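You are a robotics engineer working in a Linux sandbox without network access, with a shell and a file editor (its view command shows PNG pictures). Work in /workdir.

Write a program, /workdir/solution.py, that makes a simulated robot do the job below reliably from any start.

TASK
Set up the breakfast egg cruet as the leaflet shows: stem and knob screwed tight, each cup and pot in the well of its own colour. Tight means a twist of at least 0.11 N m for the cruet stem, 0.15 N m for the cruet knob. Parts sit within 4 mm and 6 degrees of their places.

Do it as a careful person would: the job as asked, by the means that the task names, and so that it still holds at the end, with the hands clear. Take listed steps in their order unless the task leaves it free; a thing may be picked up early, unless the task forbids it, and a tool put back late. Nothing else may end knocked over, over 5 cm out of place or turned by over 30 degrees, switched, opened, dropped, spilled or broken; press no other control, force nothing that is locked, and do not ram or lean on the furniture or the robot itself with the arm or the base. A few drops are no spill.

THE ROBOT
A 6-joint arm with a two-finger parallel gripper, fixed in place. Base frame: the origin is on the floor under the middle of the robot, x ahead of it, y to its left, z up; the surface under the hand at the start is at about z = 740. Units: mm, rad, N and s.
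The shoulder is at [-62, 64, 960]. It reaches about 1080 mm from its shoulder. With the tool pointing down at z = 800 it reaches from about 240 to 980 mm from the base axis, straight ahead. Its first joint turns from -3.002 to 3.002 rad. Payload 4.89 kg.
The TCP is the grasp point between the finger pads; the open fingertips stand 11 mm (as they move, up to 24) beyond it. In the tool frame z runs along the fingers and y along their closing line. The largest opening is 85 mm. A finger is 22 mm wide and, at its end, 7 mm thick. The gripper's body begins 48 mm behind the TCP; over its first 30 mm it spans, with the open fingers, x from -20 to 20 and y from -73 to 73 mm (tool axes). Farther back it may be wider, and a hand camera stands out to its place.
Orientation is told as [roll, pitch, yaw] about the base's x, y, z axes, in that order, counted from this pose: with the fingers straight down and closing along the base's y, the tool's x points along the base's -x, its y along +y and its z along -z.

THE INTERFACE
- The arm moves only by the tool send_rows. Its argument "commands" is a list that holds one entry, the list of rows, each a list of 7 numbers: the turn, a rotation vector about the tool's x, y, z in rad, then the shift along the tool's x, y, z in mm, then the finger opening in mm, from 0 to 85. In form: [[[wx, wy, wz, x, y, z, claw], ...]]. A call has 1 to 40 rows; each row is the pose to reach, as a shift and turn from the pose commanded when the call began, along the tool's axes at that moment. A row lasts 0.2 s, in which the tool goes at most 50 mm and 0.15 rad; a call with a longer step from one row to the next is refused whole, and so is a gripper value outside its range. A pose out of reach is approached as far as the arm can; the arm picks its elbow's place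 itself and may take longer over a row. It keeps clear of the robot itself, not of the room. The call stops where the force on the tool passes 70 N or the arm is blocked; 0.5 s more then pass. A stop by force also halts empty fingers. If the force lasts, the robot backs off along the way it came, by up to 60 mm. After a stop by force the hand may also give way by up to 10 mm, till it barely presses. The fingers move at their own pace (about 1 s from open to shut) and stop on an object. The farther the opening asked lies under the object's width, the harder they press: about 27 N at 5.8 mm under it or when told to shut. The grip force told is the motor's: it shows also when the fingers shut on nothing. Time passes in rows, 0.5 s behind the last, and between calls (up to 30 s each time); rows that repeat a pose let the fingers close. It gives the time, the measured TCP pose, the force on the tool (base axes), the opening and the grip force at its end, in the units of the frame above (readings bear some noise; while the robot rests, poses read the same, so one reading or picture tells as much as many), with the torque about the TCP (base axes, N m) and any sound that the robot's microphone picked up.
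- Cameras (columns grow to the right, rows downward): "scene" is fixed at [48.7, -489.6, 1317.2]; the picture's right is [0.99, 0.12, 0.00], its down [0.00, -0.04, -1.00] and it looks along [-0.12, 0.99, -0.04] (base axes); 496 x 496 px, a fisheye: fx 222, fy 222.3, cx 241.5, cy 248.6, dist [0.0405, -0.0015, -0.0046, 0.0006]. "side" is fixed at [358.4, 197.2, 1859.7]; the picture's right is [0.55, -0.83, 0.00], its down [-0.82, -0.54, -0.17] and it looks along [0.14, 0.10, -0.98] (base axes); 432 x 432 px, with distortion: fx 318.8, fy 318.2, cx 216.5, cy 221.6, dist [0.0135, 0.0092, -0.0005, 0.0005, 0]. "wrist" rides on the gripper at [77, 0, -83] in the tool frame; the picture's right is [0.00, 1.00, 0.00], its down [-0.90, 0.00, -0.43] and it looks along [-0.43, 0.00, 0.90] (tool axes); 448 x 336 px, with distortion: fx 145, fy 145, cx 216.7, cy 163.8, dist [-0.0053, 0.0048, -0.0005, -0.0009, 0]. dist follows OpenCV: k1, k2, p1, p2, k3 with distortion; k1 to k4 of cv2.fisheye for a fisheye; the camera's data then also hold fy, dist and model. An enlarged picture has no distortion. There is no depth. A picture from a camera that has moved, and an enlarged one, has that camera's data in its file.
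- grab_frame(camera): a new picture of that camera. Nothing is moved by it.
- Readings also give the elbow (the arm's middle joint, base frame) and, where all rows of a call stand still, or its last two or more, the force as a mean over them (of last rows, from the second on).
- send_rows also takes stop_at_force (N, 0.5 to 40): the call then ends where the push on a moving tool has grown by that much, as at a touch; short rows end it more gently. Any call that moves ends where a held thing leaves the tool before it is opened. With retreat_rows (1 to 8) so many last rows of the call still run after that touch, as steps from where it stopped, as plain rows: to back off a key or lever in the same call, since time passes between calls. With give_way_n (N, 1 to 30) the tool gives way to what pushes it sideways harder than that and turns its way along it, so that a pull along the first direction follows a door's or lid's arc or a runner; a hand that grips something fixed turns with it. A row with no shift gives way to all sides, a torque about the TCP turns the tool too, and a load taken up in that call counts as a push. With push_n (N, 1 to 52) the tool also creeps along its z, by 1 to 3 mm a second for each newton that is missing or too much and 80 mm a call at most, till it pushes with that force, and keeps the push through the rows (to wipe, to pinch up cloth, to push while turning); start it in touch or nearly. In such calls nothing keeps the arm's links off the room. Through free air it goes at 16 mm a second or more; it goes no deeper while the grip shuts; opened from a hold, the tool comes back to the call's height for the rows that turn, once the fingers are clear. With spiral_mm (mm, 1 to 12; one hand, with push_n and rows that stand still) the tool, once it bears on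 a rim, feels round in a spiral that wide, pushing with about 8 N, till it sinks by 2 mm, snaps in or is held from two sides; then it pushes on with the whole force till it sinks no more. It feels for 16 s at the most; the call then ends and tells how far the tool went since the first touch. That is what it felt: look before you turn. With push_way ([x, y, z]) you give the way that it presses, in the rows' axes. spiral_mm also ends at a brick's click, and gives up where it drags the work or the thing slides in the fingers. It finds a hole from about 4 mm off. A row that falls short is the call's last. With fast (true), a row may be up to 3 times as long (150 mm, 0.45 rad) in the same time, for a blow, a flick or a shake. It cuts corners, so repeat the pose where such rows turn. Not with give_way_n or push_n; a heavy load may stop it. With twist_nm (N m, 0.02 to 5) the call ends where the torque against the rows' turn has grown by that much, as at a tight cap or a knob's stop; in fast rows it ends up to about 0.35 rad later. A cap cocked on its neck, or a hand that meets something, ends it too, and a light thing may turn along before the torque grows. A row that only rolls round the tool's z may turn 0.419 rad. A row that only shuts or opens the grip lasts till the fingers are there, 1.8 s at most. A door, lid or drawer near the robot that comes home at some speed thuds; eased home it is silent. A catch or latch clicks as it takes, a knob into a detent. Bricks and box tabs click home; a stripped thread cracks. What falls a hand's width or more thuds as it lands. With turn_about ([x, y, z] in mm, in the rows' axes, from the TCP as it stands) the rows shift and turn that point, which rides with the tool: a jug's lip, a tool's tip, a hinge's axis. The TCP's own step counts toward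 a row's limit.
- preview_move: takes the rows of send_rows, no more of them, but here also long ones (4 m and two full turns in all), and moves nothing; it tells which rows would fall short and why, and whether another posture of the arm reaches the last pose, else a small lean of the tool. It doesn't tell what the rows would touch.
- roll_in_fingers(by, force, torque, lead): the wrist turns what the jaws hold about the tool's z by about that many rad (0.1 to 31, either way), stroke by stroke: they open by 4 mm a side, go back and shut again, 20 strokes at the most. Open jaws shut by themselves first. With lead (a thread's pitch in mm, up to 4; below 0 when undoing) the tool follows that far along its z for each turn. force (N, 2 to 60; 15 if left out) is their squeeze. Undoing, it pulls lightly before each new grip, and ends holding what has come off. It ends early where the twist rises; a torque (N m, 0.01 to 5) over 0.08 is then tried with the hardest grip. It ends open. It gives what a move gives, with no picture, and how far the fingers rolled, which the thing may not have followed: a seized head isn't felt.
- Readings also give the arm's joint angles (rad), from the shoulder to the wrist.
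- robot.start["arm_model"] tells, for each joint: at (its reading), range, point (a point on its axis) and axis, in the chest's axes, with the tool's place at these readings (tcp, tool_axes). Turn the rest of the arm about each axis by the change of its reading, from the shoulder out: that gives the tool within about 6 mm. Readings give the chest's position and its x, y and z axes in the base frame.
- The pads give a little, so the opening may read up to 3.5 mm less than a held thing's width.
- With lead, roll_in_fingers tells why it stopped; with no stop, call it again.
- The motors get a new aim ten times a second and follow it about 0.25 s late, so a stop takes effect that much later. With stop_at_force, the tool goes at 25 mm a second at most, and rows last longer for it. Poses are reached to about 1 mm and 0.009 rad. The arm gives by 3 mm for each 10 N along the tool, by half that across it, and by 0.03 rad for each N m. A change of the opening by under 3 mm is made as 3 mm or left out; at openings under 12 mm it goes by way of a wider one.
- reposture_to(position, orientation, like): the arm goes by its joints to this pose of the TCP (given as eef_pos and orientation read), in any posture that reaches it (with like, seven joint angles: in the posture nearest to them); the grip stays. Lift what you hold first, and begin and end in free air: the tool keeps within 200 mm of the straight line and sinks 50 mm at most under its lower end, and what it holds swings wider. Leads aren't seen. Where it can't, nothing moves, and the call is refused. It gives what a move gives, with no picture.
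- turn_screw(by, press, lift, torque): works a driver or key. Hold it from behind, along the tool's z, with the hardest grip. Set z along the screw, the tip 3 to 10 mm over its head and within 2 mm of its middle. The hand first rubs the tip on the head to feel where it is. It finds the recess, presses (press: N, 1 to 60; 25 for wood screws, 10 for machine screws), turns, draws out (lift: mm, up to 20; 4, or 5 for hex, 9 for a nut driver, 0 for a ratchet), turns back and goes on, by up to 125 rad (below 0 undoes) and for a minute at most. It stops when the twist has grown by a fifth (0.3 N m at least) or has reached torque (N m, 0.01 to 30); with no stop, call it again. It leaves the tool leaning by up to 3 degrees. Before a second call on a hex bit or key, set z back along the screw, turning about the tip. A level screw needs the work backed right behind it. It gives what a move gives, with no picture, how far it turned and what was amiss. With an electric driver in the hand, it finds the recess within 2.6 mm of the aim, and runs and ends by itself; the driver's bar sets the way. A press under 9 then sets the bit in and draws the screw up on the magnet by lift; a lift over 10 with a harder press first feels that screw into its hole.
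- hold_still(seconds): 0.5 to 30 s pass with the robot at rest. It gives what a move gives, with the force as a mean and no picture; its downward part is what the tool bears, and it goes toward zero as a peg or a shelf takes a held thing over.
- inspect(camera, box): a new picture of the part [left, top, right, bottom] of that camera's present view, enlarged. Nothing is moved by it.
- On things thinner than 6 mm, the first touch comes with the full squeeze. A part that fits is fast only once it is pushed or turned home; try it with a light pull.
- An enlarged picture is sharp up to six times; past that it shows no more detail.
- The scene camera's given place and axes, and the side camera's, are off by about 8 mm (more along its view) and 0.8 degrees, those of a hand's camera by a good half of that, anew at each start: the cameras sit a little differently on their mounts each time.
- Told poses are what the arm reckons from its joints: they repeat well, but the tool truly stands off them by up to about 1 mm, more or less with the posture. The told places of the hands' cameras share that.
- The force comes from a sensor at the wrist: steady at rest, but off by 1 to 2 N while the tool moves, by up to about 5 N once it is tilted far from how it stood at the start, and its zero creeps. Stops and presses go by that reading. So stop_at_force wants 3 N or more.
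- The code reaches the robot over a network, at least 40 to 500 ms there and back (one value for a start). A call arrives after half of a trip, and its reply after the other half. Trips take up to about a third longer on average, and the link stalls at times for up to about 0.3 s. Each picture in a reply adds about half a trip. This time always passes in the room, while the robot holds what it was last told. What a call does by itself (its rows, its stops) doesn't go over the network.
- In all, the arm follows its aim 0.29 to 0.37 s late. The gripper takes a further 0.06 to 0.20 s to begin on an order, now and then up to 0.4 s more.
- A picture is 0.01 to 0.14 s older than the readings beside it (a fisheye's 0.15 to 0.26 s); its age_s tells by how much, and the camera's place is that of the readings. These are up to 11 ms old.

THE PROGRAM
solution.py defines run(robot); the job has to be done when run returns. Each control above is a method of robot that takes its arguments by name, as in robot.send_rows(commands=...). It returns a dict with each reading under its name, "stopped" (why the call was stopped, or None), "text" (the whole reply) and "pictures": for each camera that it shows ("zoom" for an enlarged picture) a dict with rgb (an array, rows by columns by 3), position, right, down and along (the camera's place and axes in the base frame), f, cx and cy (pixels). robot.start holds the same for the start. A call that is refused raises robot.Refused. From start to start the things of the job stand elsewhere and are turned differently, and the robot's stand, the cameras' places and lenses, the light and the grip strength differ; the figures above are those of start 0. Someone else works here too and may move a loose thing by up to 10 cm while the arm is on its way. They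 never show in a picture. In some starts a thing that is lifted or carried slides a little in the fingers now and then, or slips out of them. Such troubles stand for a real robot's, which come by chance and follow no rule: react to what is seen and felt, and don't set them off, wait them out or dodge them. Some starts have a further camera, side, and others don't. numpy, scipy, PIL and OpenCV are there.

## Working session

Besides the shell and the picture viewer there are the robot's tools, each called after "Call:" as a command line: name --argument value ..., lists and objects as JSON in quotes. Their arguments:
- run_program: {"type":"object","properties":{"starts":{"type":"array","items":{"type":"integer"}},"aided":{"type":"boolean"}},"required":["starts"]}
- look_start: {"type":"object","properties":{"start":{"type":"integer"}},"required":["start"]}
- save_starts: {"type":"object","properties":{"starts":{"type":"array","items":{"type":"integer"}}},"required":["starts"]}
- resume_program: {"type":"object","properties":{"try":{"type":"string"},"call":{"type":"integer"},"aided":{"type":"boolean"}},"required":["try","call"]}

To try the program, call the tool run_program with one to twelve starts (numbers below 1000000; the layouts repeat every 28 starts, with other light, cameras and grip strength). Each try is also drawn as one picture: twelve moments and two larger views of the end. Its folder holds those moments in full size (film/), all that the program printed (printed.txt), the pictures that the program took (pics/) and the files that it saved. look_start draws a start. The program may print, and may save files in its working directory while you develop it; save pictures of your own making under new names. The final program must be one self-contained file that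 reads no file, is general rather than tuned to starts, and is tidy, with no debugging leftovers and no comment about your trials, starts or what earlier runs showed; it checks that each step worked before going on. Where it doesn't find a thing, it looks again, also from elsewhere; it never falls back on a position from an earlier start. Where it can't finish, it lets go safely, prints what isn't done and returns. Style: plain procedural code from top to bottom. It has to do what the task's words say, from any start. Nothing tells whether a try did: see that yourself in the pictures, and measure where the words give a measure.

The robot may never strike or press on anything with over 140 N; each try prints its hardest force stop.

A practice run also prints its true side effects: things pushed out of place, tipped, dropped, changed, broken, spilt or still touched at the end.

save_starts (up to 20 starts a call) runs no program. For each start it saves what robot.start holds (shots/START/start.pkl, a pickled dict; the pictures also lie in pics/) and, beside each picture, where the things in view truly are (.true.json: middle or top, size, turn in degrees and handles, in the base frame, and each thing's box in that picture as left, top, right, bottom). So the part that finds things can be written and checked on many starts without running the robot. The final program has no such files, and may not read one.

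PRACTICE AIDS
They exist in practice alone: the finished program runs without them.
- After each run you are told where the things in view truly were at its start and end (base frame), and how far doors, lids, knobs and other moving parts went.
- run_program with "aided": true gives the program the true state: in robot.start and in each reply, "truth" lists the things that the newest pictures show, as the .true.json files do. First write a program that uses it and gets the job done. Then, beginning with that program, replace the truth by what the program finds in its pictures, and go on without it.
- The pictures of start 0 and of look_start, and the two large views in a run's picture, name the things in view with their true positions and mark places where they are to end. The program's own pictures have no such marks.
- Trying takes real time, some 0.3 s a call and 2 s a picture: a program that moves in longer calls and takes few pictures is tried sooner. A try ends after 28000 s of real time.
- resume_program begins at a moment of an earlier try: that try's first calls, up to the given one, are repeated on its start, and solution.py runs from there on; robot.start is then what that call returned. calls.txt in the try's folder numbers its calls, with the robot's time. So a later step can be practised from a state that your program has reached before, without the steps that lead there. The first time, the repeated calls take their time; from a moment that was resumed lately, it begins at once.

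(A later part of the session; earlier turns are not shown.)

```bash
cd /workdir && cat src/c_arm.py src/d_scene.py
```

```text
# ---------------------------------------------------------------- the arm's shape and reach
# A pose is (x, y, z, yaw, lean): the closing line stays level, the fingers lean towards heading(yaw).
# The yaw is not wrapped, so that it tells how far the wrist is wound.

def tool_axes(poses):
    ahead, sin, cos = heading(poses[..., 3]), np.sin(poses[..., 4:]), np.cos(poses[..., 4:])
    return np.stack([-cos * ahead - sin * UP, np.cross(UP, ahead), sin * ahead - cos * UP], -1)


def shifted(poses, shift):
    return np.concatenate([poses[..., :3] + shift, poses[..., 3:]], -1)


def backed(poses, distance):
    """The poses drawn back, halfway between upward and along the fingers."""
    return shifted(poses, distance * unit(UP - tool_axes(poses)[..., 2]))


def fingertip(gap):
    """How far the fingertips stand beyond the TCP."""
    return np.interp(gap, [0, 32, 43, 50, 65, 85], [24.5, 23.8, 22.7, 21.5, 18, 11])


def posture(poses):
    """Whether the arm can take the poses, how far its wrist is wound, and points along its links."""
    axes = tool_axes(poses)
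    hand = poses[..., :3] - 242 * axes[..., 2]
    swing = bearing(hand - SHOULDER) - np.arcsin(np.minimum(1, 134 / span(hand, SHOULDER)))
    left = heading(swing + np.pi / 2)
    link = unit(np.cross(axes[..., 2], left))
    wrist = hand - 100 * link - 127 * left
    ahead, above = ((wrist - SHOULDER) * heading(swing)).sum(-1), wrist[..., 2] - SHOULDER[2]
    stretch = np.hypot(ahead, above)
    nod = np.arctan2(ahead, above) - np.arccos(np.clip((425 ** 2 + stretch ** 2 - 392 ** 2) / (850 * stretch), -1, 1))
    elbow = SHOULDER + 425 * (np.sin(nod)[..., None] * heading(swing) + np.cos(nod)[..., None] * UP) + 7 * left
    rough = swing - poses[..., 3]
    wound = rough + wrap(np.arctan2((link * axes[..., 1]).sum(-1), -(link * axes[..., 0]).sum(-1)) - rough)
    possible = (stretch < 806) & (np.abs(wound) < 3.0) & (nod > 0.17 * np.abs(swing) - 0.36) & (span(poses[..., :3], SHOULDER) > 290)
    links = [hand, hand - 100 * link, wrist, 0.75 * wrist + 0.25 * elbow, (wrist + elbow) / 2]
    return Record(possible=possible, wound=wound, links=np.stack(links, -2))


def within_reach(pose, inward=0.0):
    """The nearest possible pose on the line to the shoulder, after a step inward."""
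    steps = np.array(sorted(np.arange(-400, 301, 10), key=abs))[:, None] - inward
    poses = shifted(np.tile(pose, (len(steps), 1)), steps * heading(bearing(pose[:3] - SHOULDER)))
    return poses[posture(poses).possible.argmax()]


def hand_balls(gap):
    """The gripper as balls (x, y, z, radius) in the tool's frame."""
    tip, half = fingertip(gap), gap / 2
    balls = [(0, 0, -78, 31), (0, 0, -110, 40), (0, 0, -150, 40), (0, 0, -195, 40), (-36, 0, -90, 25),
             (84, 0, -96, 22), (55, 0, -110, 12)]
    for x, y in product((-1, 1), (-1, 1)):
        balls += [(7 * x, y * (half + 3.75), tip - depth, 4.5) for depth in (4.5, 13, 23, 34)]
        balls += [(0, y * (half + 8), tip - 22 + 10 * x, 7.5), (9 * x, y * (half + 10), tip - 46, 11),
                  (9 * x, y * (half + 22), tip - 46, 11), (9 * x, y * (half / 2 + 40), tip - 68, 11),
                  (9 * x, y * 58, tip - 90, 12)]
    return np.array(balls, float)


def blocks_of(thing):
    """Upright blocks that hold the thing: (x, y, yaw, half length, half width, margin, top)."""
    if thing.kind in PROFILES:
        lying = np.hypot(*thing.axes[:2, 2])
        corners = PROFILES[thing.kind][1:-1] + [(11, 116)] * (thing.kind == "spoon")
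        corners = [(r, h) for k, (r, h) in enumerate(corners) if lying > 0.2 or all(r > above for above, _ in corners[k + 1:])]
        return [(*on(thing, 0, 0, h)[:2], 0, 0, 0, r, on(thing, 0, 0, h)[2] + r * lying) for r, h in corners]
    return [(*on(thing, x, 0, 0)[:2], bearing(thing.axes[:, 0]), *size, thing.place[2] + top)
            for x, *size, top in BLOCKS[thing.kind]]


def clearance(job, poses, gap, spare=(), loaded=False):
    """For each pose: the least distance of arm, hand and load from the table and all things but the spared."""
    balls = hand_balls(gap)
    if loaded and job.held:
        rims = np.vstack([circle([0, 0, h], r, 99)[:, :3] for r, h in PROFILES[job.held.kind][1:-1]])
        balls = np.vstack([balls, np.c_[job.hold.place + rims @ job.hold.axes.T, np.zeros(len(rims))]])
    centres = poses[:, None, :3] + balls[:, :3] @ tool_axes(poses).transpose(0, 2, 1)
    centres = np.concatenate([centres, posture(poses).links], 1)
    radii = np.r_[balls[:, 3], 55, 55, 55, 45, 45]
    room = centres[..., 2] - TABLE
    for thing in job.things:
        if thing is job.held or any(thing is other for other in spare):
            continue
        for x, y, yaw, length, width, margin, top in blocks_of(thing):
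            local = np.abs((centres[..., :2] - [x, y]) @ np.array([[np.cos(yaw), -np.sin(yaw)], [np.sin(yaw), np.cos(yaw)]]))
            beside = np.hypot(np.maximum(local[..., 0] - length, 0), np.maximum(local[..., 1] - width, 0)) - margin
            over = centres[..., 2] - top
            room = np.minimum(room, np.where((beside > 0) & (over > 0), np.hypot(beside, over), np.maximum(beside, over)))
    return (room - radii).min(1)


# ---------------------------------------------------------------- moving

class Stuck(Exception):
    """A step that could not be done."""


def read(job, reply):
    """Takes over a reply's readings; a held part goes with the hand."""
    job.axes = Rotation.from_euler("xyz", reply["orientation"]).as_matrix() @ np.diag([-1.0, 1.0, -1.0])
    rough = reply["joint angles"][0] - reply["joint angles"][-1]
    yaw = rough + wrap(bearing(job.axes[:, 1]) - np.pi / 2 - rough)
    job.pose = np.r_[reply["eef_pos"], yaw, np.arctan2(job.axes[:, 2] @ heading(yaw), -job.axes[2, 2])]
    job.gap, job.stopped, job.force = reply["finger_gap"], reply["stopped"], np.array(reply["wrist_force"], float)
    if job.held:
        job.held.place, job.held.axes = job.pose[:3] + job.axes @ job.hold.place, job.axes @ job.hold.axes


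def holding(job):
    """Whether a part is in the fingers; where it has just left them, its place stays where that was."""
    if job.held and (job.gap < 2.5 or "left" in (job.stopped or "")):
        note("LOST", title(job.held), job.gap, job.pose, job.stopped)
        job.held.lost, job.held = True, None
    return job.held is not None


def follow(job, poses, **options):
    """Sends the hand along the poses with the present opening; False where a call was stopped."""
    for first in range(0, len(poses), 20):
        batch = np.asarray(poses[first:first + 20])
        rows = np.c_[Rotation.from_matrix(job.axes.T @ tool_axes(batch)).as_rotvec(),
                     (batch[:, :3] - job.pose[:3]) @ job.axes, np.full(len(batch), job.opening)]
        read(job, job.robot.send_rows(commands=[rows.tolist()], **options))
        if job.stopped or np.linalg.norm(job.pose[:3] - batch[-1, :3]) > 15:
            return False
    return True


def line(start, end, step=35.0, swing=False):
    """Poses after the start up to the end: straight, or swinging round the shoulder."""
    def polar(pose):
        return np.r_[span(pose[:3], SHOULDER), bearing(pose[:3] - SHOULDER), pose[2:]]

    count = max(1.15 * np.linalg.norm(end[:3] - start[:3]) / step, 290 * np.linalg.norm(end[3:] - start[3:]) / step)
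    shares = np.linspace(0, 1, int(count) + 2)[1:, None]
    if not swing:
        return start + shares * (end - start)
    path = polar(start) + shares * (polar(end) - polar(start))
    return np.c_[(SHOULDER + path[:, :1] * heading(path[:, 1]))[:, :2], path[:, 2:]]


def settle(job, goal):
    """Takes out what is left between the hand and a pose close by."""
    for _ in range(2):
        if np.abs((goal - job.pose) * [1, 1, 1, 70, 70]).max() > 0.3:
            follow(job, [*line(job.pose, goal), goal])


def route(job, goal, spare):
    """A clear path to the goal: straight if it is near, else up, over and down."""
    ends = clearance(job, np.array([job.pose, goal]), job.opening, spare, True)
    need, best = min(18.0, ends.min() - 1), (-np.inf, None)
    lowest = TABLE + 85 + (job.pose[2] - job.held.place[2] if job.held else 25)
    ways = [[job.pose, goal]] * bool(np.abs((goal - job.pose) * [1, 1, 0.2, 100, 100]).max() < 30)
    for rise, inward in product((0, 30, 60, 100, 150, 220), (0, 70, 160)):
        height = max(job.pose[2], goal[2], lowest) + rise
        ways.append([job.pose] + [within_reach(np.r_[p[:2], height, p[3:]], inward) for p in (job.pose, goal)] + [goal])
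    for way in ways:
        legs = [line(a, b, 12.0, k == 1) for k, (a, b) in enumerate(zip(way, way[1:]))]
        if not posture(np.vstack(legs[1:] or legs)).possible.all():
            continue
        rooms = [clearance(job, leg, job.opening, spare, True).min() for leg in legs]
        slack = min(room - (18 if k == 1 else need) for k, room in enumerate(rooms))
        if slack > best[0]:
            best = slack, way
        if slack >= 0:
            break
    if best[0] < 1 - need - 10:
        raise Stuck("there is no clear way for the arm")
    way = best[1]
    return [pose for k, (a, b) in enumerate(zip(way, way[1:])) for pose in (*line(a, b, swing=k == 1), b)] + [goal]


def travel(job, goal, spare=()):
    """Goes through free air to the goal; gives up early if a held part is lost."""
    for _ in range(4):
        follow(job, route(job, goal, spare))
        if job.held and not holding(job):
            return
        if np.abs((goal - job.pose) * [1, 1, 1, 200, 200]).max() < 8:
            return
    raise Stuck("the arm does not get where it should")


def feel(job, goal, step, force=4.0):
    """Creeps straight to the goal; True where it touches something on the way."""
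    return not follow(job, line(job.pose, goal, step), stop_at_force=force)


def set_opening(job, opening):
    job.opening = float(opening)
    read(job, job.robot.send_rows(commands=[[[0.0] * 6 + [job.opening]] * 2]))


# ---------------------------------------------------------------- taking pictures

def lens_of(job, picture):
    """The hand camera of an unenlarged picture, in the tool's frame."""
    view = make_view(job, picture)
    return Record(eye=(view.eye - job.pose[:3]) @ job.axes, axes=job.axes.T @ view.axes, f=view.f, centre=view.centre)


def blank(view, points):
    cv2.fillConvexPoly(view.free, cv2.convexHull(np.clip(project(view, points), -2e4, 2e4).astype(np.int32)), 0)


def make_view(job, picture):
    """A hand camera picture with its camera, and a mask of what the gripper leaves free."""
    left, _, right = np.linalg.svd(np.column_stack([picture["right"], picture["down"], picture["along"]]))
    view = Record(rgb=picture["rgb"], f=float(picture["f"]), centre=np.array([picture["cx"], picture["cy"]], float),
                  told_eye=np.array(picture["position"], float), told_axes=left @ right)
    mount(view, job.correction)
    view.free = np.zeros(view.rgb.shape[:2], np.uint8)
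    view.free[3:-3, 3:-3] = 255
    half, tip = job.gap / 2, fingertip(job.gap)
    blocks = [product((-38, 38), (-45, 45), (-47, -70))]
    for side in (-1, 1):
        blocks.append(product((-12, 12), (side * half, side * (half + 15)), (tip + 1, tip - 40)))
        blocks.append(product((-20, 20), (side * half, side * (half + 50)), (tip - 36, -70)))
    for corners in blocks:
        blank(view, job.pose[:3] + np.array(list(corners), float) @ job.axes.T)
    return view


def look(job, box=(0, 0, 448, 336)):
    return make_view(job, job.robot.inspect(camera="wrist", box=[int(n) for n in box])["pictures"]["zoom"])


def close_up(job, points, margin):
    """An enlarged picture of the points and a margin (mm) round them."""
    view = Record(eye=job.pose[:3] + job.axes @ job.lens.eye, axes=job.axes @ job.lens.axes, f=job.lens.f, centre=job.lens.centre)
    uv = np.clip(project(view, (np.array(points)[:, None] + margin * np.vstack([LEVEL, -LEVEL])).reshape(-1, 3)), 0, [448, 336])
    half = np.array([4, 3]) * np.clip((np.ptp(uv, axis=0) / [8, 6]).max(), 9.5, 56)
    centre = np.clip((uv.min(0) + uv.max(0)) / 2, half, [448, 336] - half)
    return look(job, np.r_[centre - half, centre + half])


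# ---------------------------------------------------------------- finding things

def rate(views, kind, places, turns, blur, best_of):
    """For each turn and place: the mean match of the thing's outline in the views that show it best."""
    best = np.zeros((best_of + 1, len(turns), len(places)), np.float32)
    for view in views:
        edges = edge_map(view, blur)
        for k, axes in enumerate(turns):
            scores, shares = match(view, edges, kind, places, axes)
            best[0, k] = scores * np.minimum(1, shares / 0.7)
        best.sort(axis=0)
    return best[1:].mean(0)


def busy(views, places, within):
    """The places that have a clear edge nearby in most of the views that show them."""
    votes, count = np.zeros(len(places)), np.zeros(len(places))
    for view in views:
        edges = edge_map(view, 1.0)
        gaps = cv2.distanceTransform((np.hypot(edges[..., 0], edges[..., 1]) < 0.8).astype(np.uint8), cv2.DIST_L2, 3)
        shown = shows(view, places)
        count += shown
        votes += shown & (sample(gaps, project(view, places)) * ((places - view.eye) @ view.axes[:, 2]) < within * view.f)
    return places[votes > 0.7 * count]


def yaws(start, stop, step):
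    return [turn(angle * UP) for angle in np.arange(start, stop, step)]


def search(views, kind, places, turns, blur=1.0, best_of=1):
    """The thing at the best of these places and turns."""
    scores = rate(views, kind, places, turns, blur, best_of)
    k, i = np.unravel_index(scores.argmax(), scores.shape)
    thing = thing_at(kind, places[i], turns[k])
    thing.score = scores[k, i]
    return thing


def halved(view):
    return Record(**{**vars(view), "rgb": cv2.pyrDown(view.rgb), "free": cv2.pyrDown(view.free),
                     "f": view.f / 2, "centre": view.centre / 2})


def find_board(views, kind, places, turns, best_of):
    """A large thing that stands on the table: searched roughly, then finely, then fitted."""
    thing = search([halved(view) for view in views], kind, busy(views, places, 40 if kind != "rack" else 20), turns, 1.3, best_of)
    yaw = bearing(thing.axes[:, 0])
    thing = search(views, kind, grid(thing.place, 16, 2), yaws(yaw - 0.08, yaw + 0.09, 0.016), 1.2, best_of)
    return refine(views, thing, [4, 4, 0, 0, 0, 0.03])


def calibrate(views, base):
    """The hand camera's true mounting, from the painted wells as they show in views from many poses."""
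    outline = outline_of("wells", None, 4.0)
    seen = []
    for view in views:
        wells = search([view], "wells", grid(base.place, 20, 2), [base.axes], 2.0)
        for spread in ([4, 4, 4, 0, 0, 0.02], [2, 2, 4, 0.02, 0.02, 0.02]):
            wells = refine([view], wells, spread)
        points = wells.place + outline[:, :3] @ wells.axes.T
        uv, normals = flatten(view, points, outline[:, 3:] @ wells.axes.T)
        offsets, weights = nearest_edges(view, uv, normals, 2.0)
        seen.append((view, uv + offsets[:, None] * normals, normals, weights * shows(view, points)))

    def misfit(x):
        points = base.place + [x[6], x[7], 0] + outline[:, :3] @ (turn(x[8] * UP) @ base.axes).T
        misses = [((project(mount(view, x[:6]), points) - edges) * normals).sum(1) * weights
                  for view, edges, normals, weights in seen]
        return np.concatenate(misses + [x[:3] / 8, x[3:6] / 0.016])

    x = np.zeros(9)
    for width in (5.0, 0.5):
        x = least_squares(misfit, x, loss="cauchy", f_scale=width, x_scale=[1, 1, 1, .01, .01, .01, 1, 1, .01]).x
    fitted = thing_at("base", base.place + [x[6], x[7], 0], turn(x[8] * UP) @ base.axes)
    return x[:6], fitted, np.median(np.abs(misfit(x)))


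def colour_at(view, points):
    """Brightness against the whole picture, then red and blue against green."""
    red, green, blue = np.log(np.median(sample(view.rgb, project(view, points)), axis=0) + 8.0)
    tint = np.array([red - green, blue - green])
    brightness = (red + green + blue) / 3 - np.log(np.median(view.rgb[::4, ::4]) + 8.0)
    return np.r_[0.4 * brightness, tint / np.hypot(0.8, np.linalg.norm(tint))]


def colour_of(views, part):
    """The part's colour in the views that show most of its side."""
    radii, heights = np.array(PROFILES[part.kind][1:-1], float).T
    low, high, share = SKINS[part.kind]
    levels = np.linspace(low, high, 6)[:, None, None]
    out = heading(np.linspace(0, 2 * np.pi, 24, endpoint=False))
    skin = (np.interp(levels, heights, radii) * share * out + levels * UP).reshape(-1, 3)
    colours = []
    for view in sorted(views, key=lambda view: abs(unit(view.eye - part.place) @ part.axes[:, 2])):
        facing = np.cos(bearing(skin) - bearing((view.eye - part.place) @ part.axes)) > 0.5
        points = part.place + skin[facing] @ part.axes.T
        if shows(view, points).mean() > 0.6:
            colours.append(colour_at(view, points[shows(view, points)]))
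    return np.median(colours[:5], axis=0) if colours else np.full(3, 9.0)


def candidates(views, kind, places, count):
    """The most likely things of a kind that stand at these places, fitted and with their colours."""
    scores, found = rate(views, kind, places, [LEVEL], 1.0, min(3, len(views)))[0], []
    while len(found) < count and len(places) and scores.max() > 0.1:
        thing = refine(views, thing_at(kind, places[scores.argmax()]), [3, 3, 0, 0, 0, 0])
        thing.score, thing.tint = (thing.score + scores.max()) / 2, colour_of(views, thing)
        found.append(thing)
        scores[span(places, places[scores.argmax()]) < 20] = -1
    return found


def likeness(candidate, part):
    return candidate.score - 0.8 * max(0.0, np.linalg.norm(candidate.tint - COLOURS[part.colour]) - 0.15)


def vacant(places, things, margin):
    """The places that lie at least a margin away from all the things."""
    for x, y, yaw, length, width, radius, _ in [block for thing in things for block in blocks_of(thing)]:
        local = np.abs((places - [x, y, 0]) @ turn(yaw * UP))
        places = places[np.hypot(np.maximum(local[:, 0] - length, 0), np.maximum(local[:, 1] - width, 0)) > radius + margin]
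    return places


def identify(job, views, parts, places):
    """Finds these parts at the places, the clearest first; returns those that it did not find."""
    job.things = [thing for thing in job.things if all(thing is not part for part in parts)]
    places = busy(views, vacant(places, job.things, 5), 25)
    offers = []
    for kind in {part.kind for part in parts}:
        wanted = [part for part in parts if part.kind == kind]
        offers += [(likeness(found, part), found, part) for found in candidates(views, kind, places, len(wanted) + 6) for part in wanted]
    for merit, found, part in sorted(offers, key=lambda offer: -offer[0]):
        room = max(r for r, _ in PROFILES[part.kind]) - 4
        if merit > 0.35 and all(thing is not part for thing in job.things) and len(vacant(found.place[None], job.things, room)):
            part.place, part.axes, part.score = found.place, found.axes, merit
            job.things.append(part)
    return [part for part in parts if all(thing is not part for thing in job.things)]


def mask(views, board):
    """Takes a board, and what lies behind it, out of the views."""
    for view in views:
        rows = outline_of(board.kind, (view.eye - board.place) @ board.axes, 10.0)
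        blank(view, board.place + rows[:, :3] @ board.axes.T)


def table_places(centre, radius, step):
    """Places on the table round a centre, as far as the arm can get to them."""
    places = grid(np.r_[centre[:2], TABLE], radius, step)
    return places[np.abs(span(places, SHOULDER) - 730) < 420]


def station(job, azimuth, radius, lean):
    """Two pictures of the table from high above."""
    travel(job, within_reach(np.r_[(radius * heading(azimuth))[:2], 1150, azimuth, lean]))
    return [look(job, box) for box in ((0, 0, 250, 188), (198, 0, 448, 188))]


def overview(job, twist=0.0):
    """Pictures of the whole table; a twist takes them from other places."""
    stations = ((-0.55, 480, 0.15), (-0.55, 760, 0.2), (-0.2, 760, 0.2), (0.2, 760, 0.2), (0.55, 760, 0.2),
                (0.55, 480, 0.15), (0, 480, 0.25))
    azimuth = bearing(job.base.place) + twist
    return [view for side, radius, lean in stations for view in station(job, azimuth + side, radius - 150 * abs(twist), lean)]


def find_base(job):
    """Finds the base, calibrates the hand camera on it and reads the colours of its wells."""
    start = bearing(job.pose[:3])
    for side in (0, -0.7, 0.7, 0, -1.4, 1.4):
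        wide = station(job, np.clip(start + side, -1.5, 1.5), 480, 0.25)
        places = table_places(np.zeros(3), 950, 9)
        base = find_board(wide, "base", places[np.abs(bearing(places) - job.pose[3]) < 1.1], yaws(0, np.pi, 0.08), 1)
        if base.score < 0.5:
            continue
        job.things, views = [base], []
        for twist, height, left in ((0, 1000, 0), (0, 1040, 200), (1.6, 1000, 0), (1.6, 860, 0), (0, 860, 0),
                                    (-1.6, 860, 0), (-1.6, 1000, 0), (0, 1040, -200)):
            yaw = bearing(base.place) + twist
            travel(job, within_reach(np.r_[(base.place + turn(yaw * UP) @ [40, left, 0])[:2], height, yaw, 0]))
            views.append(look(job, (92 - 0.35 * left, 0, 342 - 0.35 * left, 188)))
        travel(job, within_reach(np.r_[job.pose[:2], 1150, job.pose[3:]]))
        correction, base, misfit = calibrate(views + [view for view in wide if shows(view, base.place)], base)
        base = refine([mount(view, correction) for view in views], base, [3, 3, 0, 0, 0, 0.03])
        note("base", base, misfit, correction)
        if misfit < 0.4 and base.score > 0.7:
            job.correction, job.base, job.things = correction, base, [base]
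            for kind, wells in (("cup", CUP_WELLS), ("pot", POT_WELLS)):
                seen = [colour_at(views[0], circle(on(base, *well, WELL_FLOOR), 8, 3)[:, :3]) for well in wells]
                orders = permutations(colour for other, colour in PARTS if other == kind)
                order = min(orders, key=lambda order: np.square(np.subtract(seen, [COLOURS[c] for c in order])).sum())
                job.wells.update(zip(order, wells))
            return
    raise Stuck("the cruet base was not found")


def find_furniture(job, views):
    """Adds the leaflet, the spoon rack and the egg tray to the known things; False if one of them is unclear."""
    job.things, azimuth = [job.base], bearing(job.base.place)
    for kind, turns in (("leaflet", yaws(azimuth - 0.8, azimuth + 0.8, 0.05)), ("rack", yaws(0, np.pi, 0.1)),
                        ("tray", yaws(0, np.pi / 2, 0.13))):
        board = find_board(views, kind, vacant(table_places(job.base.place, 620, 10), job.things, 20), turns, 3)
        note("board", board)
        if board.score < 0.4:
            return False
        job.things.append(board)
        if kind == "rack":
            job.rack = board
        if kind != "tray":
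            mask(views, board)
    return True


def survey(job):
    """Finds everything on the table; a part that stays unseen is looked for again when its turn comes."""
    find_base(job)
    views = []
    for twist in (0.0, 0.2, -0.2):
        views += overview(job, twist)
        if find_furniture(job, views):
            break
    else:
        raise Stuck("the leaflet, the spoon rack or the egg tray was not found")
    identify(job, views, [part for part in job.parts if part.kind != "spoon"], table_places(job.base.place, 750, 3))
    if job.rack.axes[:, 1] @ (job.rack.place - SHOULDER) < 0:
        job.rack.axes = turn(np.pi * UP) @ job.rack.axes
    for spoon, hole in zip([part for part in job.parts if part.kind == "spoon"], RACK_HOLES):
        spoon.place, spoon.axes, spoon.stand = on(job.rack, *hole, 14), job.rack.axes, job.rack
        job.things.append(spoon)
```

```bash
cd /workdir && cat src/e_task.py
```

```text
# ---------------------------------------------------------------- where parts belong

def assign_seats(job):
    """Gives each part the thing that it rests on, and its place on that."""
    stem, ring = job.parts[:2]
    cups = [part for part in job.parts if part.kind == "cup"]
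    for part in job.parts:
        if part.kind == "stem":
            part.support, part.seat = job.base, (0, 0, DECK)
        elif part.kind in ("ring", "knob"):
            part.support, part.seat = stem, (0, 0, 90 if part is ring else 110)
        elif part.kind in ("cup", "pot"):
            part.support, part.seat = job.base, (*job.wells[part.colour], WELL_FLOOR)
        elif part.kind == "egg":
            part.support, part.seat = cups.pop(), (0, 0, 26.5)
        else:
            part.support, part.seat = ring, None


def assign_holes(job):
    """Shares out the ring's holes so that the hand can bring each spoon to its own."""
    spoons, seats = [part for part in job.parts if part.kind == "spoon"], [(*hole, -62) for hole in RING_HOLES]
    merit = np.zeros((4, 4))
    for (i, spoon), (k, seat) in product(enumerate(spoons), enumerate(seats)):
        spoon.seat = seat
        merit[i, k] = max(-99, rate_grips(job, spoon)[1].max())
    for spoon, k in zip(spoons, max(permutations(range(4)), key=lambda order: merit[range(4), order].sum())):
        spoon.seat = seats[k]


def site_of(part):
    """The part as it is to stand in the end; a spoon's hollow side faces outward."""
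    twist = bearing(np.array(part.seat)) + np.pi / 2 if part.kind == "spoon" else 0.0
    return thing_at(part.kind, on(part.support, *part.seat), turn((bearing(part.support.axes[:, 0]) + twist) * UP))


def free_site(job, part):
    """An empty spot among the things, where the hand can take the part from straight above."""
    hull = cv2.convexHull(np.float32([thing.place[:2] for thing in job.things] + job.footprints))
    places = table_places(job.base.place, 300, 15)
    places = places[[cv2.pointPolygonTest(hull, tuple(place[:2]), False) > 0 for place in places]]
    places = places[np.abs(span(places, SHOULDER) - 640) < 200]
    for margin in range(110, 20, -10):
        spots = vacant(places, others(job, part), margin)
        if len(spots):
            return thing_at(part.kind, spots[span(spots, job.pose[:3]).argmin()])
    raise Stuck("there is no free spot on the table")


def others(job, thing):
    return [other for other in job.things if other is not thing]


def title(part):
    return f"{part.colour} {part.kind}" if part.kind in ("cup", "pot") else part.kind


# ---------------------------------------------------------------- planning grips

def round_yaws(site, first, step):
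    """Yaws all round from the first, wound so that the wrist can take them at the site."""
    middle = bearing(site.place - SHOULDER) - np.arcsin(134 / span(site.place, SHOULDER))
    return middle + wrap(first + np.arange(0, YAWS, step) * 2 * np.pi / YAWS - middle)


def grips_at(site):
    """The poses, by lean and yaw, that hold a part which stands at the site."""
    height, width = GRIPS[site.kind]
    yaw, lean = np.meshgrid(round_yaws(site, bearing(site.axes[:, 1]), 1), LEANS)
    poses = np.dstack([np.zeros(yaw.shape + (3,)), yaw, lean])
    pad = np.dstack([np.clip(20 * lean, -7, 7), 0 * lean, 0 * lean + fingertip(width) - 5])
    return shifted(poses, on(site, 0, 0, height) - (tool_axes(poses) @ pad[..., None])[..., 0])


def merits(job, poses, opening, spare, lift):
    """How good the poses are to come to and to rise from: mostly the room (mm) round the hand."""
    flat = poses.reshape(-1, 5)
    stops = [flat, backed(flat, 35), backed(flat, 75), shifted(flat, lift * UP)]
    possible = np.all([posture(stop).possible for stop in stops], axis=0)
    room = np.min([clearance(job, stop[possible], opening, spare) for stop in stops], axis=0)
    merit = np.full(len(flat), -np.inf)
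    merit[possible] = np.minimum(room, 9) + 5 * np.minimum(room - 2, 0)
    return (merit - 7 * np.abs(flat[:, 4]) - 0.2 * np.abs(posture(flat).wound)).reshape(poses.shape[:-1])


def rate_grips(job, part):
    """The poses to take the part in, and how good each is for taking it and for putting it into its seat."""
    width, grips = GRIPS[part.kind][1], grips_at(part)
    merit = merits(job, grips, width + 18, [part], 85 if part.kind == "spoon" else 25)
    if part.kind == "spoon":
        merit[:, np.arange(YAWS) % (YAWS // 2) != YAWS // 4] = -np.inf
    if part.kind in THREADED:
        merit[1:] -= 4
    else:
        step = YAW_STEPS.get(part.kind, 1)
        spare = [part] + [part.support] * (part.kind == "egg")
        entry, rest = SEATS[part.kind]
        later = merits(job, shifted(grips_at(site_of(part)), rest * UP), width + 10, spare, entry + 12)
        merit += np.tile(later.reshape(len(LEANS), -1, step).max(1), YAWS // step)
    return grips.reshape(-1, 5), merit.ravel()


def best_pose(job, poses, merit, stay):
    """The pose of most merit; once the hand is there, small gains are not worth a turn."""
    merit = merit - stay * np.minimum(1.5, 20 * np.abs(poses[:, 3:] - job.pose[3:]).sum(1))
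    note("best", merit.max(), poses[merit.argmax()])
    if merit.max() < -25:
        raise Stuck("the hand has no room there")
    return poses[merit.argmax()]


def upright_lean(job):
    """The hand's lean at which the held part stands upright."""
    return np.arctan2(-job.hold.axes[0, 2], -job.hold.axes[2, 2])


def carrying_poses(job, place, yaws, lean):
    """The poses, one for each yaw, that have the held part's foot at the place."""
    poses = np.c_[np.zeros((len(yaws), 3)), yaws, np.full(len(yaws), lean)]
    return shifted(poses, place - tool_axes(poses) @ job.hold.place)


def plan_seating(job, site, seating, stay):
    """The best pose that has the held part upright at the site."""
    part, lean = job.held, upright_lean(job)
    twist = bearing(tool_axes(np.r_[0, 0, 0, 0, lean]) @ job.hold.axes[:, 0])
    if seating and part.kind in YAW_STEPS:
        yaws = round_yaws(site, bearing(site.axes[:, 0]) - twist, YAW_STEPS[part.kind])
    else:
        yaws = round_yaws(site, job.pose[3], 1)
    poses = carrying_poses(job, site.place, yaws, lean)
    entry, rest = SEATS[part.kind] if seating else (0, 0)
    merit = merits(job, shifted(poses, rest * UP), GRIPS[part.kind][1] + 10, [part.support] * (part.kind == "egg"), entry + 12)
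    if seating and part.kind in THREADED:
        merit -= 2 * posture(poses).wound
    return best_pose(job, poses, merit, stay)


# ---------------------------------------------------------------- looking closely

def portrait(job, part, margin):
    """An enlarged picture of a part."""
    radii, heights = np.array(PROFILES[part.kind]).T
    return close_up(job, [part.place, on(part, 0, 0, 116 if part.kind == "spoon" else heights.max())], radii.max() + margin)


def fit_holes(job, view, ring, turns):
    """The ring, turned and shifted so that its four holes and its rim lie on the edges."""
    holes = search([view], "holes", ring.place[None], [spin @ ring.axes for spin in turns], 1.5)
    return refine([view], holes, [1, 1, 0.3, 0, 0, 0.04], others(job, ring), reach=2.0)


def confirm(job, part):
    """Looks at a standing part and takes over its exact place; False if it is not there."""
    if part.kind == "spoon":
        return check_board(job, job.rack)
    view = portrait(job, part, 14)
    found = search([view], part.kind, grid(part.place, 9, 1), [part.axes], 1.5)
    found = refine([view], found, [2, 2, 0.3, 0, 0, 0], others(job, part))
    found.tint = colour_of([view], found)
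    note("confirm", title(part), found, found.place - part.place, found.tint, view=view, thing=found)
    if found.score < 0.4:
        return False
    if part.kind == "ring":
        found.axes = fit_holes(job, view, Record(**{**vars(part), "place": found.place}), yaws(-0.78, 0.8, 0.03)).axes
    part.place, part.axes = found.place, found.axes
    rivals = [other for other in job.parts if other.kind == part.kind and not other.done]
    if part.kind in ("cup", "pot"):
        owner = max(rivals, key=lambda other: likeness(found, other) + 0.01 * (other is part))
        if owner is not part:
            part.place, owner.place = owner.place, part.place
    return True


def check_hold(job):
    """Measures how the held part lies in the fingers: as it was taken, a little off, or slid and turned."""
    part = job.held
    view = portrait(job, part, 16)
    frame = tool_axes(np.r_[0, 0, 0, job.pose[3], 0])
    side = 1.5 if part.kind == "spoon" else 0.3
    loose = [3, side, 3, side / 100, 0.04, 0]
    shifts = grid(np.zeros(3), 20, 1.5) @ frame[:, [0, 2, 1]].T
    grasp = np.array([0, 0, GRIPS[part.kind][0]])
    turns = [turn(angle * frame[:, 1]) @ part.axes for angle in np.arange(-0.6, 0.61, 0.04)]
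    slid = max((search([view], part.kind, on(part, *grasp) - axes @ grasp + shifts, [axes], 1.5) for axes in turns),
               key=lambda found: found.score)
    fits = [refine([view], part, [1.5, side, 0.5, side / 100, 0.003 + 0.02 * (part.kind == "spoon"), 0], frame=frame),
            refine([view], part, loose, frame=frame), refine([view], slid, loose, frame=frame)]
    found = fits[np.argmax([fit.score - 0.07 * k for k, fit in enumerate(fits)])]
    note("hold", title(part), job.gap, *[f"{'*' * (f is found)}{f.score:.2f} {np.round((f.place - part.place) @ frame, 1)} {np.round(Rotation.from_matrix(frame.T @ f.axes @ part.axes.T @ frame).as_rotvec(True)[:2], 1)}" for f in fits], view=view, thing=found)
    take_hold(job, part, found)


def take_hold(job, part, seen):
    job.held, part.place, part.axes, part.stand = part, seen.place, seen.axes, None
    job.hold = Record(place=(seen.place - job.pose[:3]) @ job.axes, axes=job.axes.T @ seen.axes)


def move_along(job, thing, seen):
    """Takes over a thing's newly seen place, for it and for all that stands on it."""
    spin = seen.axes @ thing.axes.T
    for part in job.parts:
        if part is not job.held and part.stand is thing:
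            move_along(job, part, thing_at(part.kind, seen.place + spin @ (part.place - thing.place), spin @ part.axes))
    thing.place, thing.axes = seen.place, seen.axes


def check_board(job, board):
    """Measures where the base or the rack is now; False if it is not where it was."""
    view = look(job, (40, 0, 400, 270))
    found = refine([view], board, [1.5, 1.5, 0, 0, 0, 0.01], job.things)
    note("board", found, found.place - board.place, view=view, thing=found)
    if found.score > 0.45:
        move_along(job, board, found)
    return found.score > 0.45


def check_support(job, part):
    """Measures where the held part's seat is now; False if it is not where it was."""
    support = part.support
    if support.kind in ("base", "stem"):
        return check_board(job, job.base)
    if support.kind == "ring":
        view = portrait(job, support, 4)
        found = fit_holes(job, view, support, yaws(-0.06, 0.07, 0.02))
    else:
        view = portrait(job, support, 8)
        found = refine([view], support, [1.5, 1.5, 0.2, 0, 0, 0], others(job, support))
    note("support", title(support), found, found.place - support.place, view=view, thing=found)
    if found.score < 0.3:
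        return False
    move_along(job, support, found)
    return True


def viewpoints(job, place, count):
    """Pictures of a place on the table from several sides."""
    views, azimuth = [], bearing(place - SHOULDER)
    for side in np.linspace(-1.1, 1.1, count):
        poses = np.array([within_reach(np.r_[(place + 30 * heading(azimuth + side))[:2], height, azimuth + side, 0], inward)
                          for height, inward in ((980, 0), (1030, 40), (1080, 80), (1150, 150))])
        travel(job, poses[np.argmax(np.minimum(clearance(job, poses, job.opening, loaded=True), 40))])
        views.append(close_up(job, [place], 130))
        note("viewpoint", place, view=views[-1], thing=job.base)
    return views


def relocate(job, part):
    """Finds a part that is not where it was: close by first, then anywhere on the table."""
    set_opening(job, 85)
    part.place = np.r_[part.place[:2], TABLE]
    if (part.score or part.lost) and not identify(job, viewpoints(job, part.place, 3), [part], table_places(part.place, 150, 2.5)):
        return
    for twist in (0.0, 0.2):
        views = overview(job, twist)
        for board in job.things:
            if board.kind in ("leaflet", "rack"):
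                mask(views, board)
        if not identify(job, views, [part], table_places(job.base.place, 750, 3)):
            return
    raise Stuck(f"the {title(part)} was not found")


# ---------------------------------------------------------------- picking and placing

def near(job, pose, shift, angle):
    return np.linalg.norm(job.pose[:3] - pose[:3]) < shift and np.abs(job.pose[3:] - pose[3:]).max() < angle


def withdraw(job):
    follow(job, [*line(job.pose, backed(job.pose, 75)), backed(job.pose, 75), backed(job.pose, 75)])


def pick(job, part):
    """Takes the part and lifts it clear; False if it has to be tried again."""
    if part.lost or all(thing is not part for thing in job.things):
        relocate(job, part)
        part.lost = False
    job.opening = GRIPS[part.kind][1] + 18.0
    grip = best_pose(job, *rate_grips(job, part), False)
    for _ in range(4):
        travel(job, backed(grip, 75))
        if not confirm(job, part):
            if part.kind == "spoon":
                raise Stuck("the rack was not found")
            relocate(job, part)
            return False
        grip = best_pose(job, *rate_grips(job, part), True)
        if near(job, backed(grip, 75), 15, 0.2):
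            break
    else:
        return False
    follow(job, [*line(job.pose, backed(grip, 45)), backed(grip, 45)])
    settle(job, backed(grip, 45))
    if feel(job, grip, 5.0):
        note("touched on the way", title(part), job.pose - grip, job.stopped)
        withdraw(job)
        return False
    settle(job, grip)
    set_opening(job, 0)
    take_hold(job, part, thing_at(part.kind, part.place - job.axes[:, 1] * ((part.place - job.pose[:3]) @ job.axes[:, 1]), part.axes))
    note("closed", title(part), job.gap, job.pose - grip, job.force)
    if abs(job.gap - GRIPS[part.kind][1]) > 3:
        job.held = None
        set_opening(job, min(85, max(job.gap, GRIPS[part.kind][1]) + 18))
        withdraw(job)
        return False
    lifted = shifted(job.pose, (85 if part.kind == "spoon" else 25) * UP)
    follow(job, line(job.pose, lifted, 12.0))
    return holding(job)


def lower(job, pose, entry, rest):
    """Lowers the held part along its axis until it touches or is down; returns how high over the pose it then is."""
    axis = job.held.axes[:, 2] if job.held.kind == "spoon" else UP
    marks = [(entry - 3, 1.3), (rest + 3, 4.0)] * (entry > rest + 10) + [(rest - 10 * (job.held.kind != "spoon"), 1.3)]
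    for height, step in marks:
        if feel(job, shifted(pose, entry * UP + (height - entry) * axis), step):
            break
    return job.pose[2] - pose[2]


def bring(job, part, spot=None):
    """Carries the held part into its seat, or to a spot on the table; True once it rests there."""
    entry, rest = (0, 0) if spot else SEATS[part.kind]
    pose, misses = plan_seating(job, spot or site_of(part), not spot, False), 0
    for _ in range(9):
        above = shifted(pose, (entry + (4 if misses else 12)) * UP)
        travel(job, above)
        if not holding(job):
            return False
        check_hold(job)
        if not spot and not check_support(job, part):
            raise Stuck("the seat was not found")
        if not spot and part.kind in THREADED and abs(upright_lean(job)) > 0.03:
            return False
        pose = plan_seating(job, spot or site_of(part), not spot, True)
        if not near(job, shifted(pose, (job.pose[2] - pose[2]) * UP), 6, 0.06):
            continue
        if misses > 1:
            pose = shifted(pose, 1.5 * heading(2.4 * misses))
        settle(job, shifted(pose, (entry + 4) * UP))
        note("over", title(part), job.pose - shifted(pose, (entry + 4) * UP))
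        height = lower(job, pose, entry, rest)
        note("lowered", title(part), height, job.pose - pose, job.force, job.gap)
        if not holding(job):
            return False
        if height < rest + (6 if spot or part.kind == "egg" else min(4, (entry - rest) / 2)):
            return True
        misses += 1
        follow(job, line(job.pose, shifted(job.pose, (pose[2] + entry + 4 - job.pose[2]) * UP), 10.0))
    return False


def let_go(job):
    set_opening(job, GRIPS[job.held.kind][1] + 10)
    job.held = None
    withdraw(job)


def set_aside(job):
    """Stands the held part on a free spot of the table."""
    if bring(job, job.held, free_site(job, job.held)):
        let_go(job)


# ---------------------------------------------------------------- screwing

def start_thread(job):
    """Gives the held part most of a turn under a light push; True if its thread then holds against a light pull."""
    angles = np.linspace(0, 2.9 - posture(job.pose).wound, 45)
    poses = carrying_poses(job, job.held.place, job.pose[3] - angles, job.pose[4])
    follow(job, shifted(poses, -(0.8 + angles[:, None] / (2 * np.pi)) * UP))
    note("turned", job.force, job.pose, job.stopped)
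    start = job.pose
    read(job, job.robot.hold_still(seconds=0.5))
    before = job.force[2]
    caught = feel(job, shifted(start, 5 * UP), 0.8, 4.0)
    note("pulled", caught, before, job.force, job.pose - start)
    settle(job, start)
    return caught


def tighten(job, part):
    """Turns the part with the full grip until it resists with its twist; False if it did not within a stroke."""
    if posture(job.pose).wound > 1.2:
        follow(job, line(job.pose, job.pose + [0, 0, 0, 2, 0]))
    set_opening(job, 0)
    start = job.pose
    rows = [[0.0, 0.0, 0.03 * k, 0.0, 0.0, 0.0, 0.0] for k in range(1, 41)]
    reply = job.robot.send_rows(commands=[rows], twist_nm=TWIST)
    read(job, reply)
    note("tighten", title(part), job.pose - start, reply["ft_torque"], job.force, job.gap, job.stopped)
    tight = bool(job.stopped) and abs(job.gap - GRIPS[part.kind][1]) < 4
    set_opening(job, GRIPS[part.kind][1] + 10)
    return tight


def screw(job, part):
    """Screws the held part, which rests on its stud, home and tight; False if its thread does not catch."""
    if not start_thread(job):
        return False
    job.held = None
    for _ in range(4):
        read(job, job.robot.roll_in_fingers(by=31, force=15, torque=0.06, lead=1.0))
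        note("rolled", title(part), job.pose, job.force, job.stopped)
        if job.stopped:
            break
    job.opening = GRIPS[part.kind][1] + 10.0
    firm = 0
    for _ in range(8):
        firm = firm + 1 if tighten(job, part) else 0
        if firm == 2:
            withdraw(job)
            return True
    raise Stuck(f"the {part.kind} does not get tight")


# ---------------------------------------------------------------- the job

def seated(job, part):
    """Looks whether the part stands in its seat, and takes over where it is."""
    site = site_of(part)
    view = portrait(job, site, 12)
    found = refine([view], thing_at("head", site.place, site.axes) if part.kind == "spoon" else site, [1.5, 1.5, 1.5, 0.03, 0.03, 0], others(job, part))
    note("seated", title(part), found, found.place - site.place, np.degrees(np.arccos(found.axes[2, 2])), view=view, thing=found)
    if part.kind == "cup":
        site = refine([view], site, [1.5, 1.5, 0.2, 0, 0, 0], others(job, part))
    if part.kind == "ring":
        site.axes = fit_holes(job, view, Record(**{**vars(part), "place": site.place}), yaws(-0.78, 0.8, 0.03)).axes
        note("ring yaw", np.degrees(wrap(bearing(site.axes[:, 0]) - bearing(job.base.axes[:, 0]), np.pi / 2)))
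    part.place, part.axes, part.stand = site.place, site.axes, part.support
    return True


def install(job, part):
    """Puts one part into its seat, trying again from wherever it ends up."""
    for _ in range(6):
        if not job.held and not pick(job, part):
            continue
        if (part.kind in THREADED and abs(upright_lean(job)) > 0.03) or not bring(job, part):
            if job.held:
                set_aside(job)
            continue
        if part.kind not in THREADED:
            let_go(job)
        elif not screw(job, part):
            follow(job, line(job.pose, shifted(job.pose, 20 * UP), 10.0))
            continue
        part.done = seated(job, part)
        if part.done:
            return
    raise Stuck(f"the {title(part)} does not get into its place")


def run(robot):
    parts = [Record(**vars(thing_at(kind, SHOULDER)), colour=colour, lost=False, stand=None) for kind, colour in PARTS + [("spoon", "white")] * 4]
    job = Record(robot=robot, parts=parts, things=[], wells={}, held=None, opening=85.0, correction=np.zeros(6))
    read(job, robot.start)
    job.lens = lens_of(job, robot.start["pictures"]["wrist"])
    survey(job)
    note("things", *job.things)
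    job.footprints = [thing.place[:2] for thing in job.things]
    assign_seats(job)
    for part in parts:
        if part.support is job.base or part.support.done:
            if part.seat is None:
                assign_holes(job)
            try:
                install(job, part)
            except Stuck as trouble:
                print(trouble)
                note("STUCK", trouble)
                if job.held:
                    set_aside(job)
    travel(job, within_reach(np.r_[job.pose[:2], 1100, job.pose[3], 0], 150))
    missing = [title(part) for part in parts if not part.done]
    print("Not done: " + ", ".join(missing) if missing else "The cruet is set up.")
```

```bash
cd /workdir && cat src/devtail.py 2>/dev/null || ls; cat build.py lg.sh score.py slides.py; ls runs/017_start30 | head; python3 score.py 017
```

```text
__pycache__
build.py
c0.npy
calib_dev.py
dev_preview.py
dev_survey.py
dev_twist.py
devlib.py
devtail.py
dv.py
edit.py
ev.py
lg.sh
pics
rect.py
runs
score.py
sheet.py
shots
slides.py
solution.py
src
src_014
start0
t1.py
t10.py
t11.py
t2.py
t3.py
t4.py
t5.py
t6.py
t7.py
t8.py
t9.py
truth.py
v
vw.py
vw2.py
import glob,sys,re
src=''.join(open(f).read() for f in sorted(glob.glob('/workdir/src/*.py')))
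if sys.argv[1:2]==['final']:
    src=''.join(l for l in src.splitlines(True) if not l.lstrip().startswith('note('))
else:
    src+=open('/workdir/devtail.py').read()
    for f in sys.argv[1:]: src+=open(f).read()
compile(src,'solution.py','exec')
open('/workdir/solution.py','w').write(src)
print(len(src.splitlines()),'lines')
#!/bin/bash
# lg.sh run [from-call to-call]
grep -v " best \| things \|as was asked" runs/$1/log.txt | awk -v a=${2:-0} -v b=${3:-9999} '{c=substr($1,2)+0; if (c>=a && c<=b || $1!~/^c[0-9]/) print}' | sed 's/  */ /g; s/\[ /[/g; s/ \]/]/g; s/; the commanded pose.*//; s/| true-seen/|/; s/\.\]/]/g; s/\. / /g; s/-0\b\([] ]\)/0\1/g' | cut -c1-230
"""end errors of aided runs: worst (mm, tilt, yaw) per kind"""
import ast,sys,numpy as np,glob
def wrap(a,p): return (a+p/2)%p-p/2
def score(T):
    b=[t for t in T if t[0]=='cruet base'][0]; a=np.radians(b[3]); R=np.array([[np.cos(a),-np.sin(a),0],[np.sin(a),np.cos(a),0],[0,0,1]])
    W=[(58,-50),(58,50),(-58,50),(-58,-50)]; H=[(34,0),(0,34),(-34,0),(0,-34)]
    P={'ring':[(0,0,103)],'cup':[(*w,18) for w in W],'egg':[(*w,49) for w in W],'pot':[(116,0,25),(-116,0,25)],'spoon':[(*h,89) for h in H]}
    out={}
    for n,c,tilt,yaw in T:
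        k=n.split()[-1]
        if k not in P: continue
        q=(np.array(c)-b[1])@R; p=min(P[k],key=lambda p:np.linalg.norm(q-p)); e=np.linalg.norm(q-p)
        y=wrap(yaw-b[3],90) if k=='ring' else wrap(yaw-b[3]-np.degrees(np.arctan2(p[1],p[0]))-90,360) if k=='spoon' else 0
        out.setdefault(k,[]).append((e,tilt or 0,y))
    bad=any(e>4 or t>6 or abs(y)>6 for v in out.values() for e,t,y in v)
    return ('BAD ' if bad else 'ok  ')+' | '.join('%s%d %.1f t%d'%(k,len(v),max(x[0] for x in v),max(x[1] for x in v))+(' y'+','.join('%d'%round(x[2]) for x in v) if k in('ring','spoon') else '') for k,v in out.items())
if __name__=='__main__':
  for run in sys.argv[1:]:
    for d in sorted(glob.glob(f'/workdir/runs/{run}*')):
        L=open(d+'/truths.txt').readlines()
        if L: print(d.split('/')[-1],score(ast.literal_eval(L[-1].split(' ',1)[1])))
"""how held things truly moved in the fingers"""
import ast,sys,numpy as np,re
from scipy.spatial.transform import Rotation
np.set_printoptions(suppress=True,precision=1)
for run in sys.argv[1:]:
    poses={}
    for l in open(f'/workdir/runs/{run}/full.txt'):
        m=re.match(r'(\d+) (\w+).*?time_s: ([\d.]+) \| eef_pos: (\[.*?\]) \| orientation: (\[.*?\]).*finger_gap: ([\d.]+) \| gripper_force: ([\d.]+)',l)
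        if m: poses[int(m[1])]=(float(m[3]),np.array(ast.literal_eval(m[4])),Rotation.from_euler('xyz',ast.literal_eval(m[5])).as_matrix(),float(m[6]),float(m[7]))
    held=None; out=[]; n_carry=0
    for l in open(f'/workdir/runs/{run}/truths.txt'):
        n,rest=l.split(' ',1); n=int(n)
        if n not in poses: continue
        T=ast.literal_eval(rest); t,tcp,R,gap,force=poses[n]
        if force<10: held=None; continue
        if held is None:
            c=[x for x in T if np.linalg.norm(np.array(x[1])+[0,0,45*('egg spoon'==x[0])]-(tcp-20*R[:,2]))<32 and abs(gap-{'egg spoon':5,'spoon ring':24,'boiled egg':41.5}.get(x[0],32 if 'pot' in x[0] else 50))<1.2]
            if not c: continue
            held=[c[0][0],(np.array(c[0][1])-tcp)@R,c[0][2],0,0]; n_carry+=1; continue
        c=[x for x in T if x[0]==held[0]]
        if not c: continue
        x=min(c,key=lambda x:np.linalg.norm((np.array(x[1])-tcp)@R-held[1]))
        d=(np.array(x[1])-tcp)@R-held[1]
        if np.linalg.norm(d-held[3])>2.5 or abs(x[2]-held[4])>3:
            held[3],held[4]=d,x[2]; out.append(f'   c{n} t{t:.0f} {x[0]} moved {d} tilt {x[2]} gap {gap} z {tcp[2]:.0f}')
    print(run,n_carry,'carries'); print('\n'.join(out)) if out else 0
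calls.txt
film
film.png
full.txt
log.txt
pics
printed.txt
solution.py
truths.txt
views.pkl
017_start29 ok  ring1 1.0 t0 y2 | cup4 1.0 t0 | egg4 1.4 t1 | spoon4 2.2 t0 y2,-1,1,3 | pot2 0.6 t0
017_start30 BAD ring1 1.0 t0 y0 | cup4 1.2 t0 | egg4 2.7 t21 | spoon4 1.6 t0 y1,-3,1,0 | pot2 1.6 t0
017_start31 ok  ring1 1.0 t0 y-1 | cup4 1.2 t0 | egg4 1.2 t0 | spoon4 2.4 t0 y-2,-2,1,-3 | pot2 2.0 t0
017_start33 BAD ring1 1.0 t0 y1 | cup4 1.0 t0 | egg4 1.0 t14 | spoon4 2.2 t0 y0,0,0,1 | pot2 1.0 t0
017_start34 ok  ring1 1.0 t0 y-1 | cup4 1.3 t0 | egg4 1.4 t0 | spoon4 1.7 t0 y-1,-3,0,0 | pot2 1.5 t0
017_start36 ok  ring1 0.0 t0 y-1 | cup4 0.6 t0 | egg4 1.4 t0 | spoon4 2.1 t0 y0,1,-1,1 | pot2 0.6 t0
017_start38 ok  ring1 0.0 t0 y0 | cup4 1.0 t0 | egg4 2.0 t0 | spoon4 0.7 t0 y-5,-5,1,0 | pot2 0.7 t0
017_start39 ok  ring1 0.0 t0 y-1 | cup4 0.9 t0 | egg4 1.0 t0 | spoon4 1.3 t0 y-1,-6,-2,-1 | pot2 0.9 t0
017_start42 ok  ring1 1.0 t0 y2 | cup4 0.9 t0 | egg4 1.4 t0 | spoon4 1.5 t0 y4,3,1,2 | pot2 1.1 t0
017_start45 ok  ring1 1.0 t0 y2 | cup4 1.6 t0 | egg4 1.4 t0 | spoon4 2.6 t0 y5,3,4,2 | pot2 1.2 t0
017_start46 BAD ring1 0.0 t0 y0 | cup4 1.5 t0 | egg4 2.5 t11 | spoon4 239.5 t87 y-81,3,-44,0 | pot2 2.2 t0
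017_start50 BAD ring1 478.7 t0 y7 | cup4 1.4 t0 | egg4 2.0 t11 | spoon4 462.5 t0 y94,94,94,94 | pot2 1.7 t0
```

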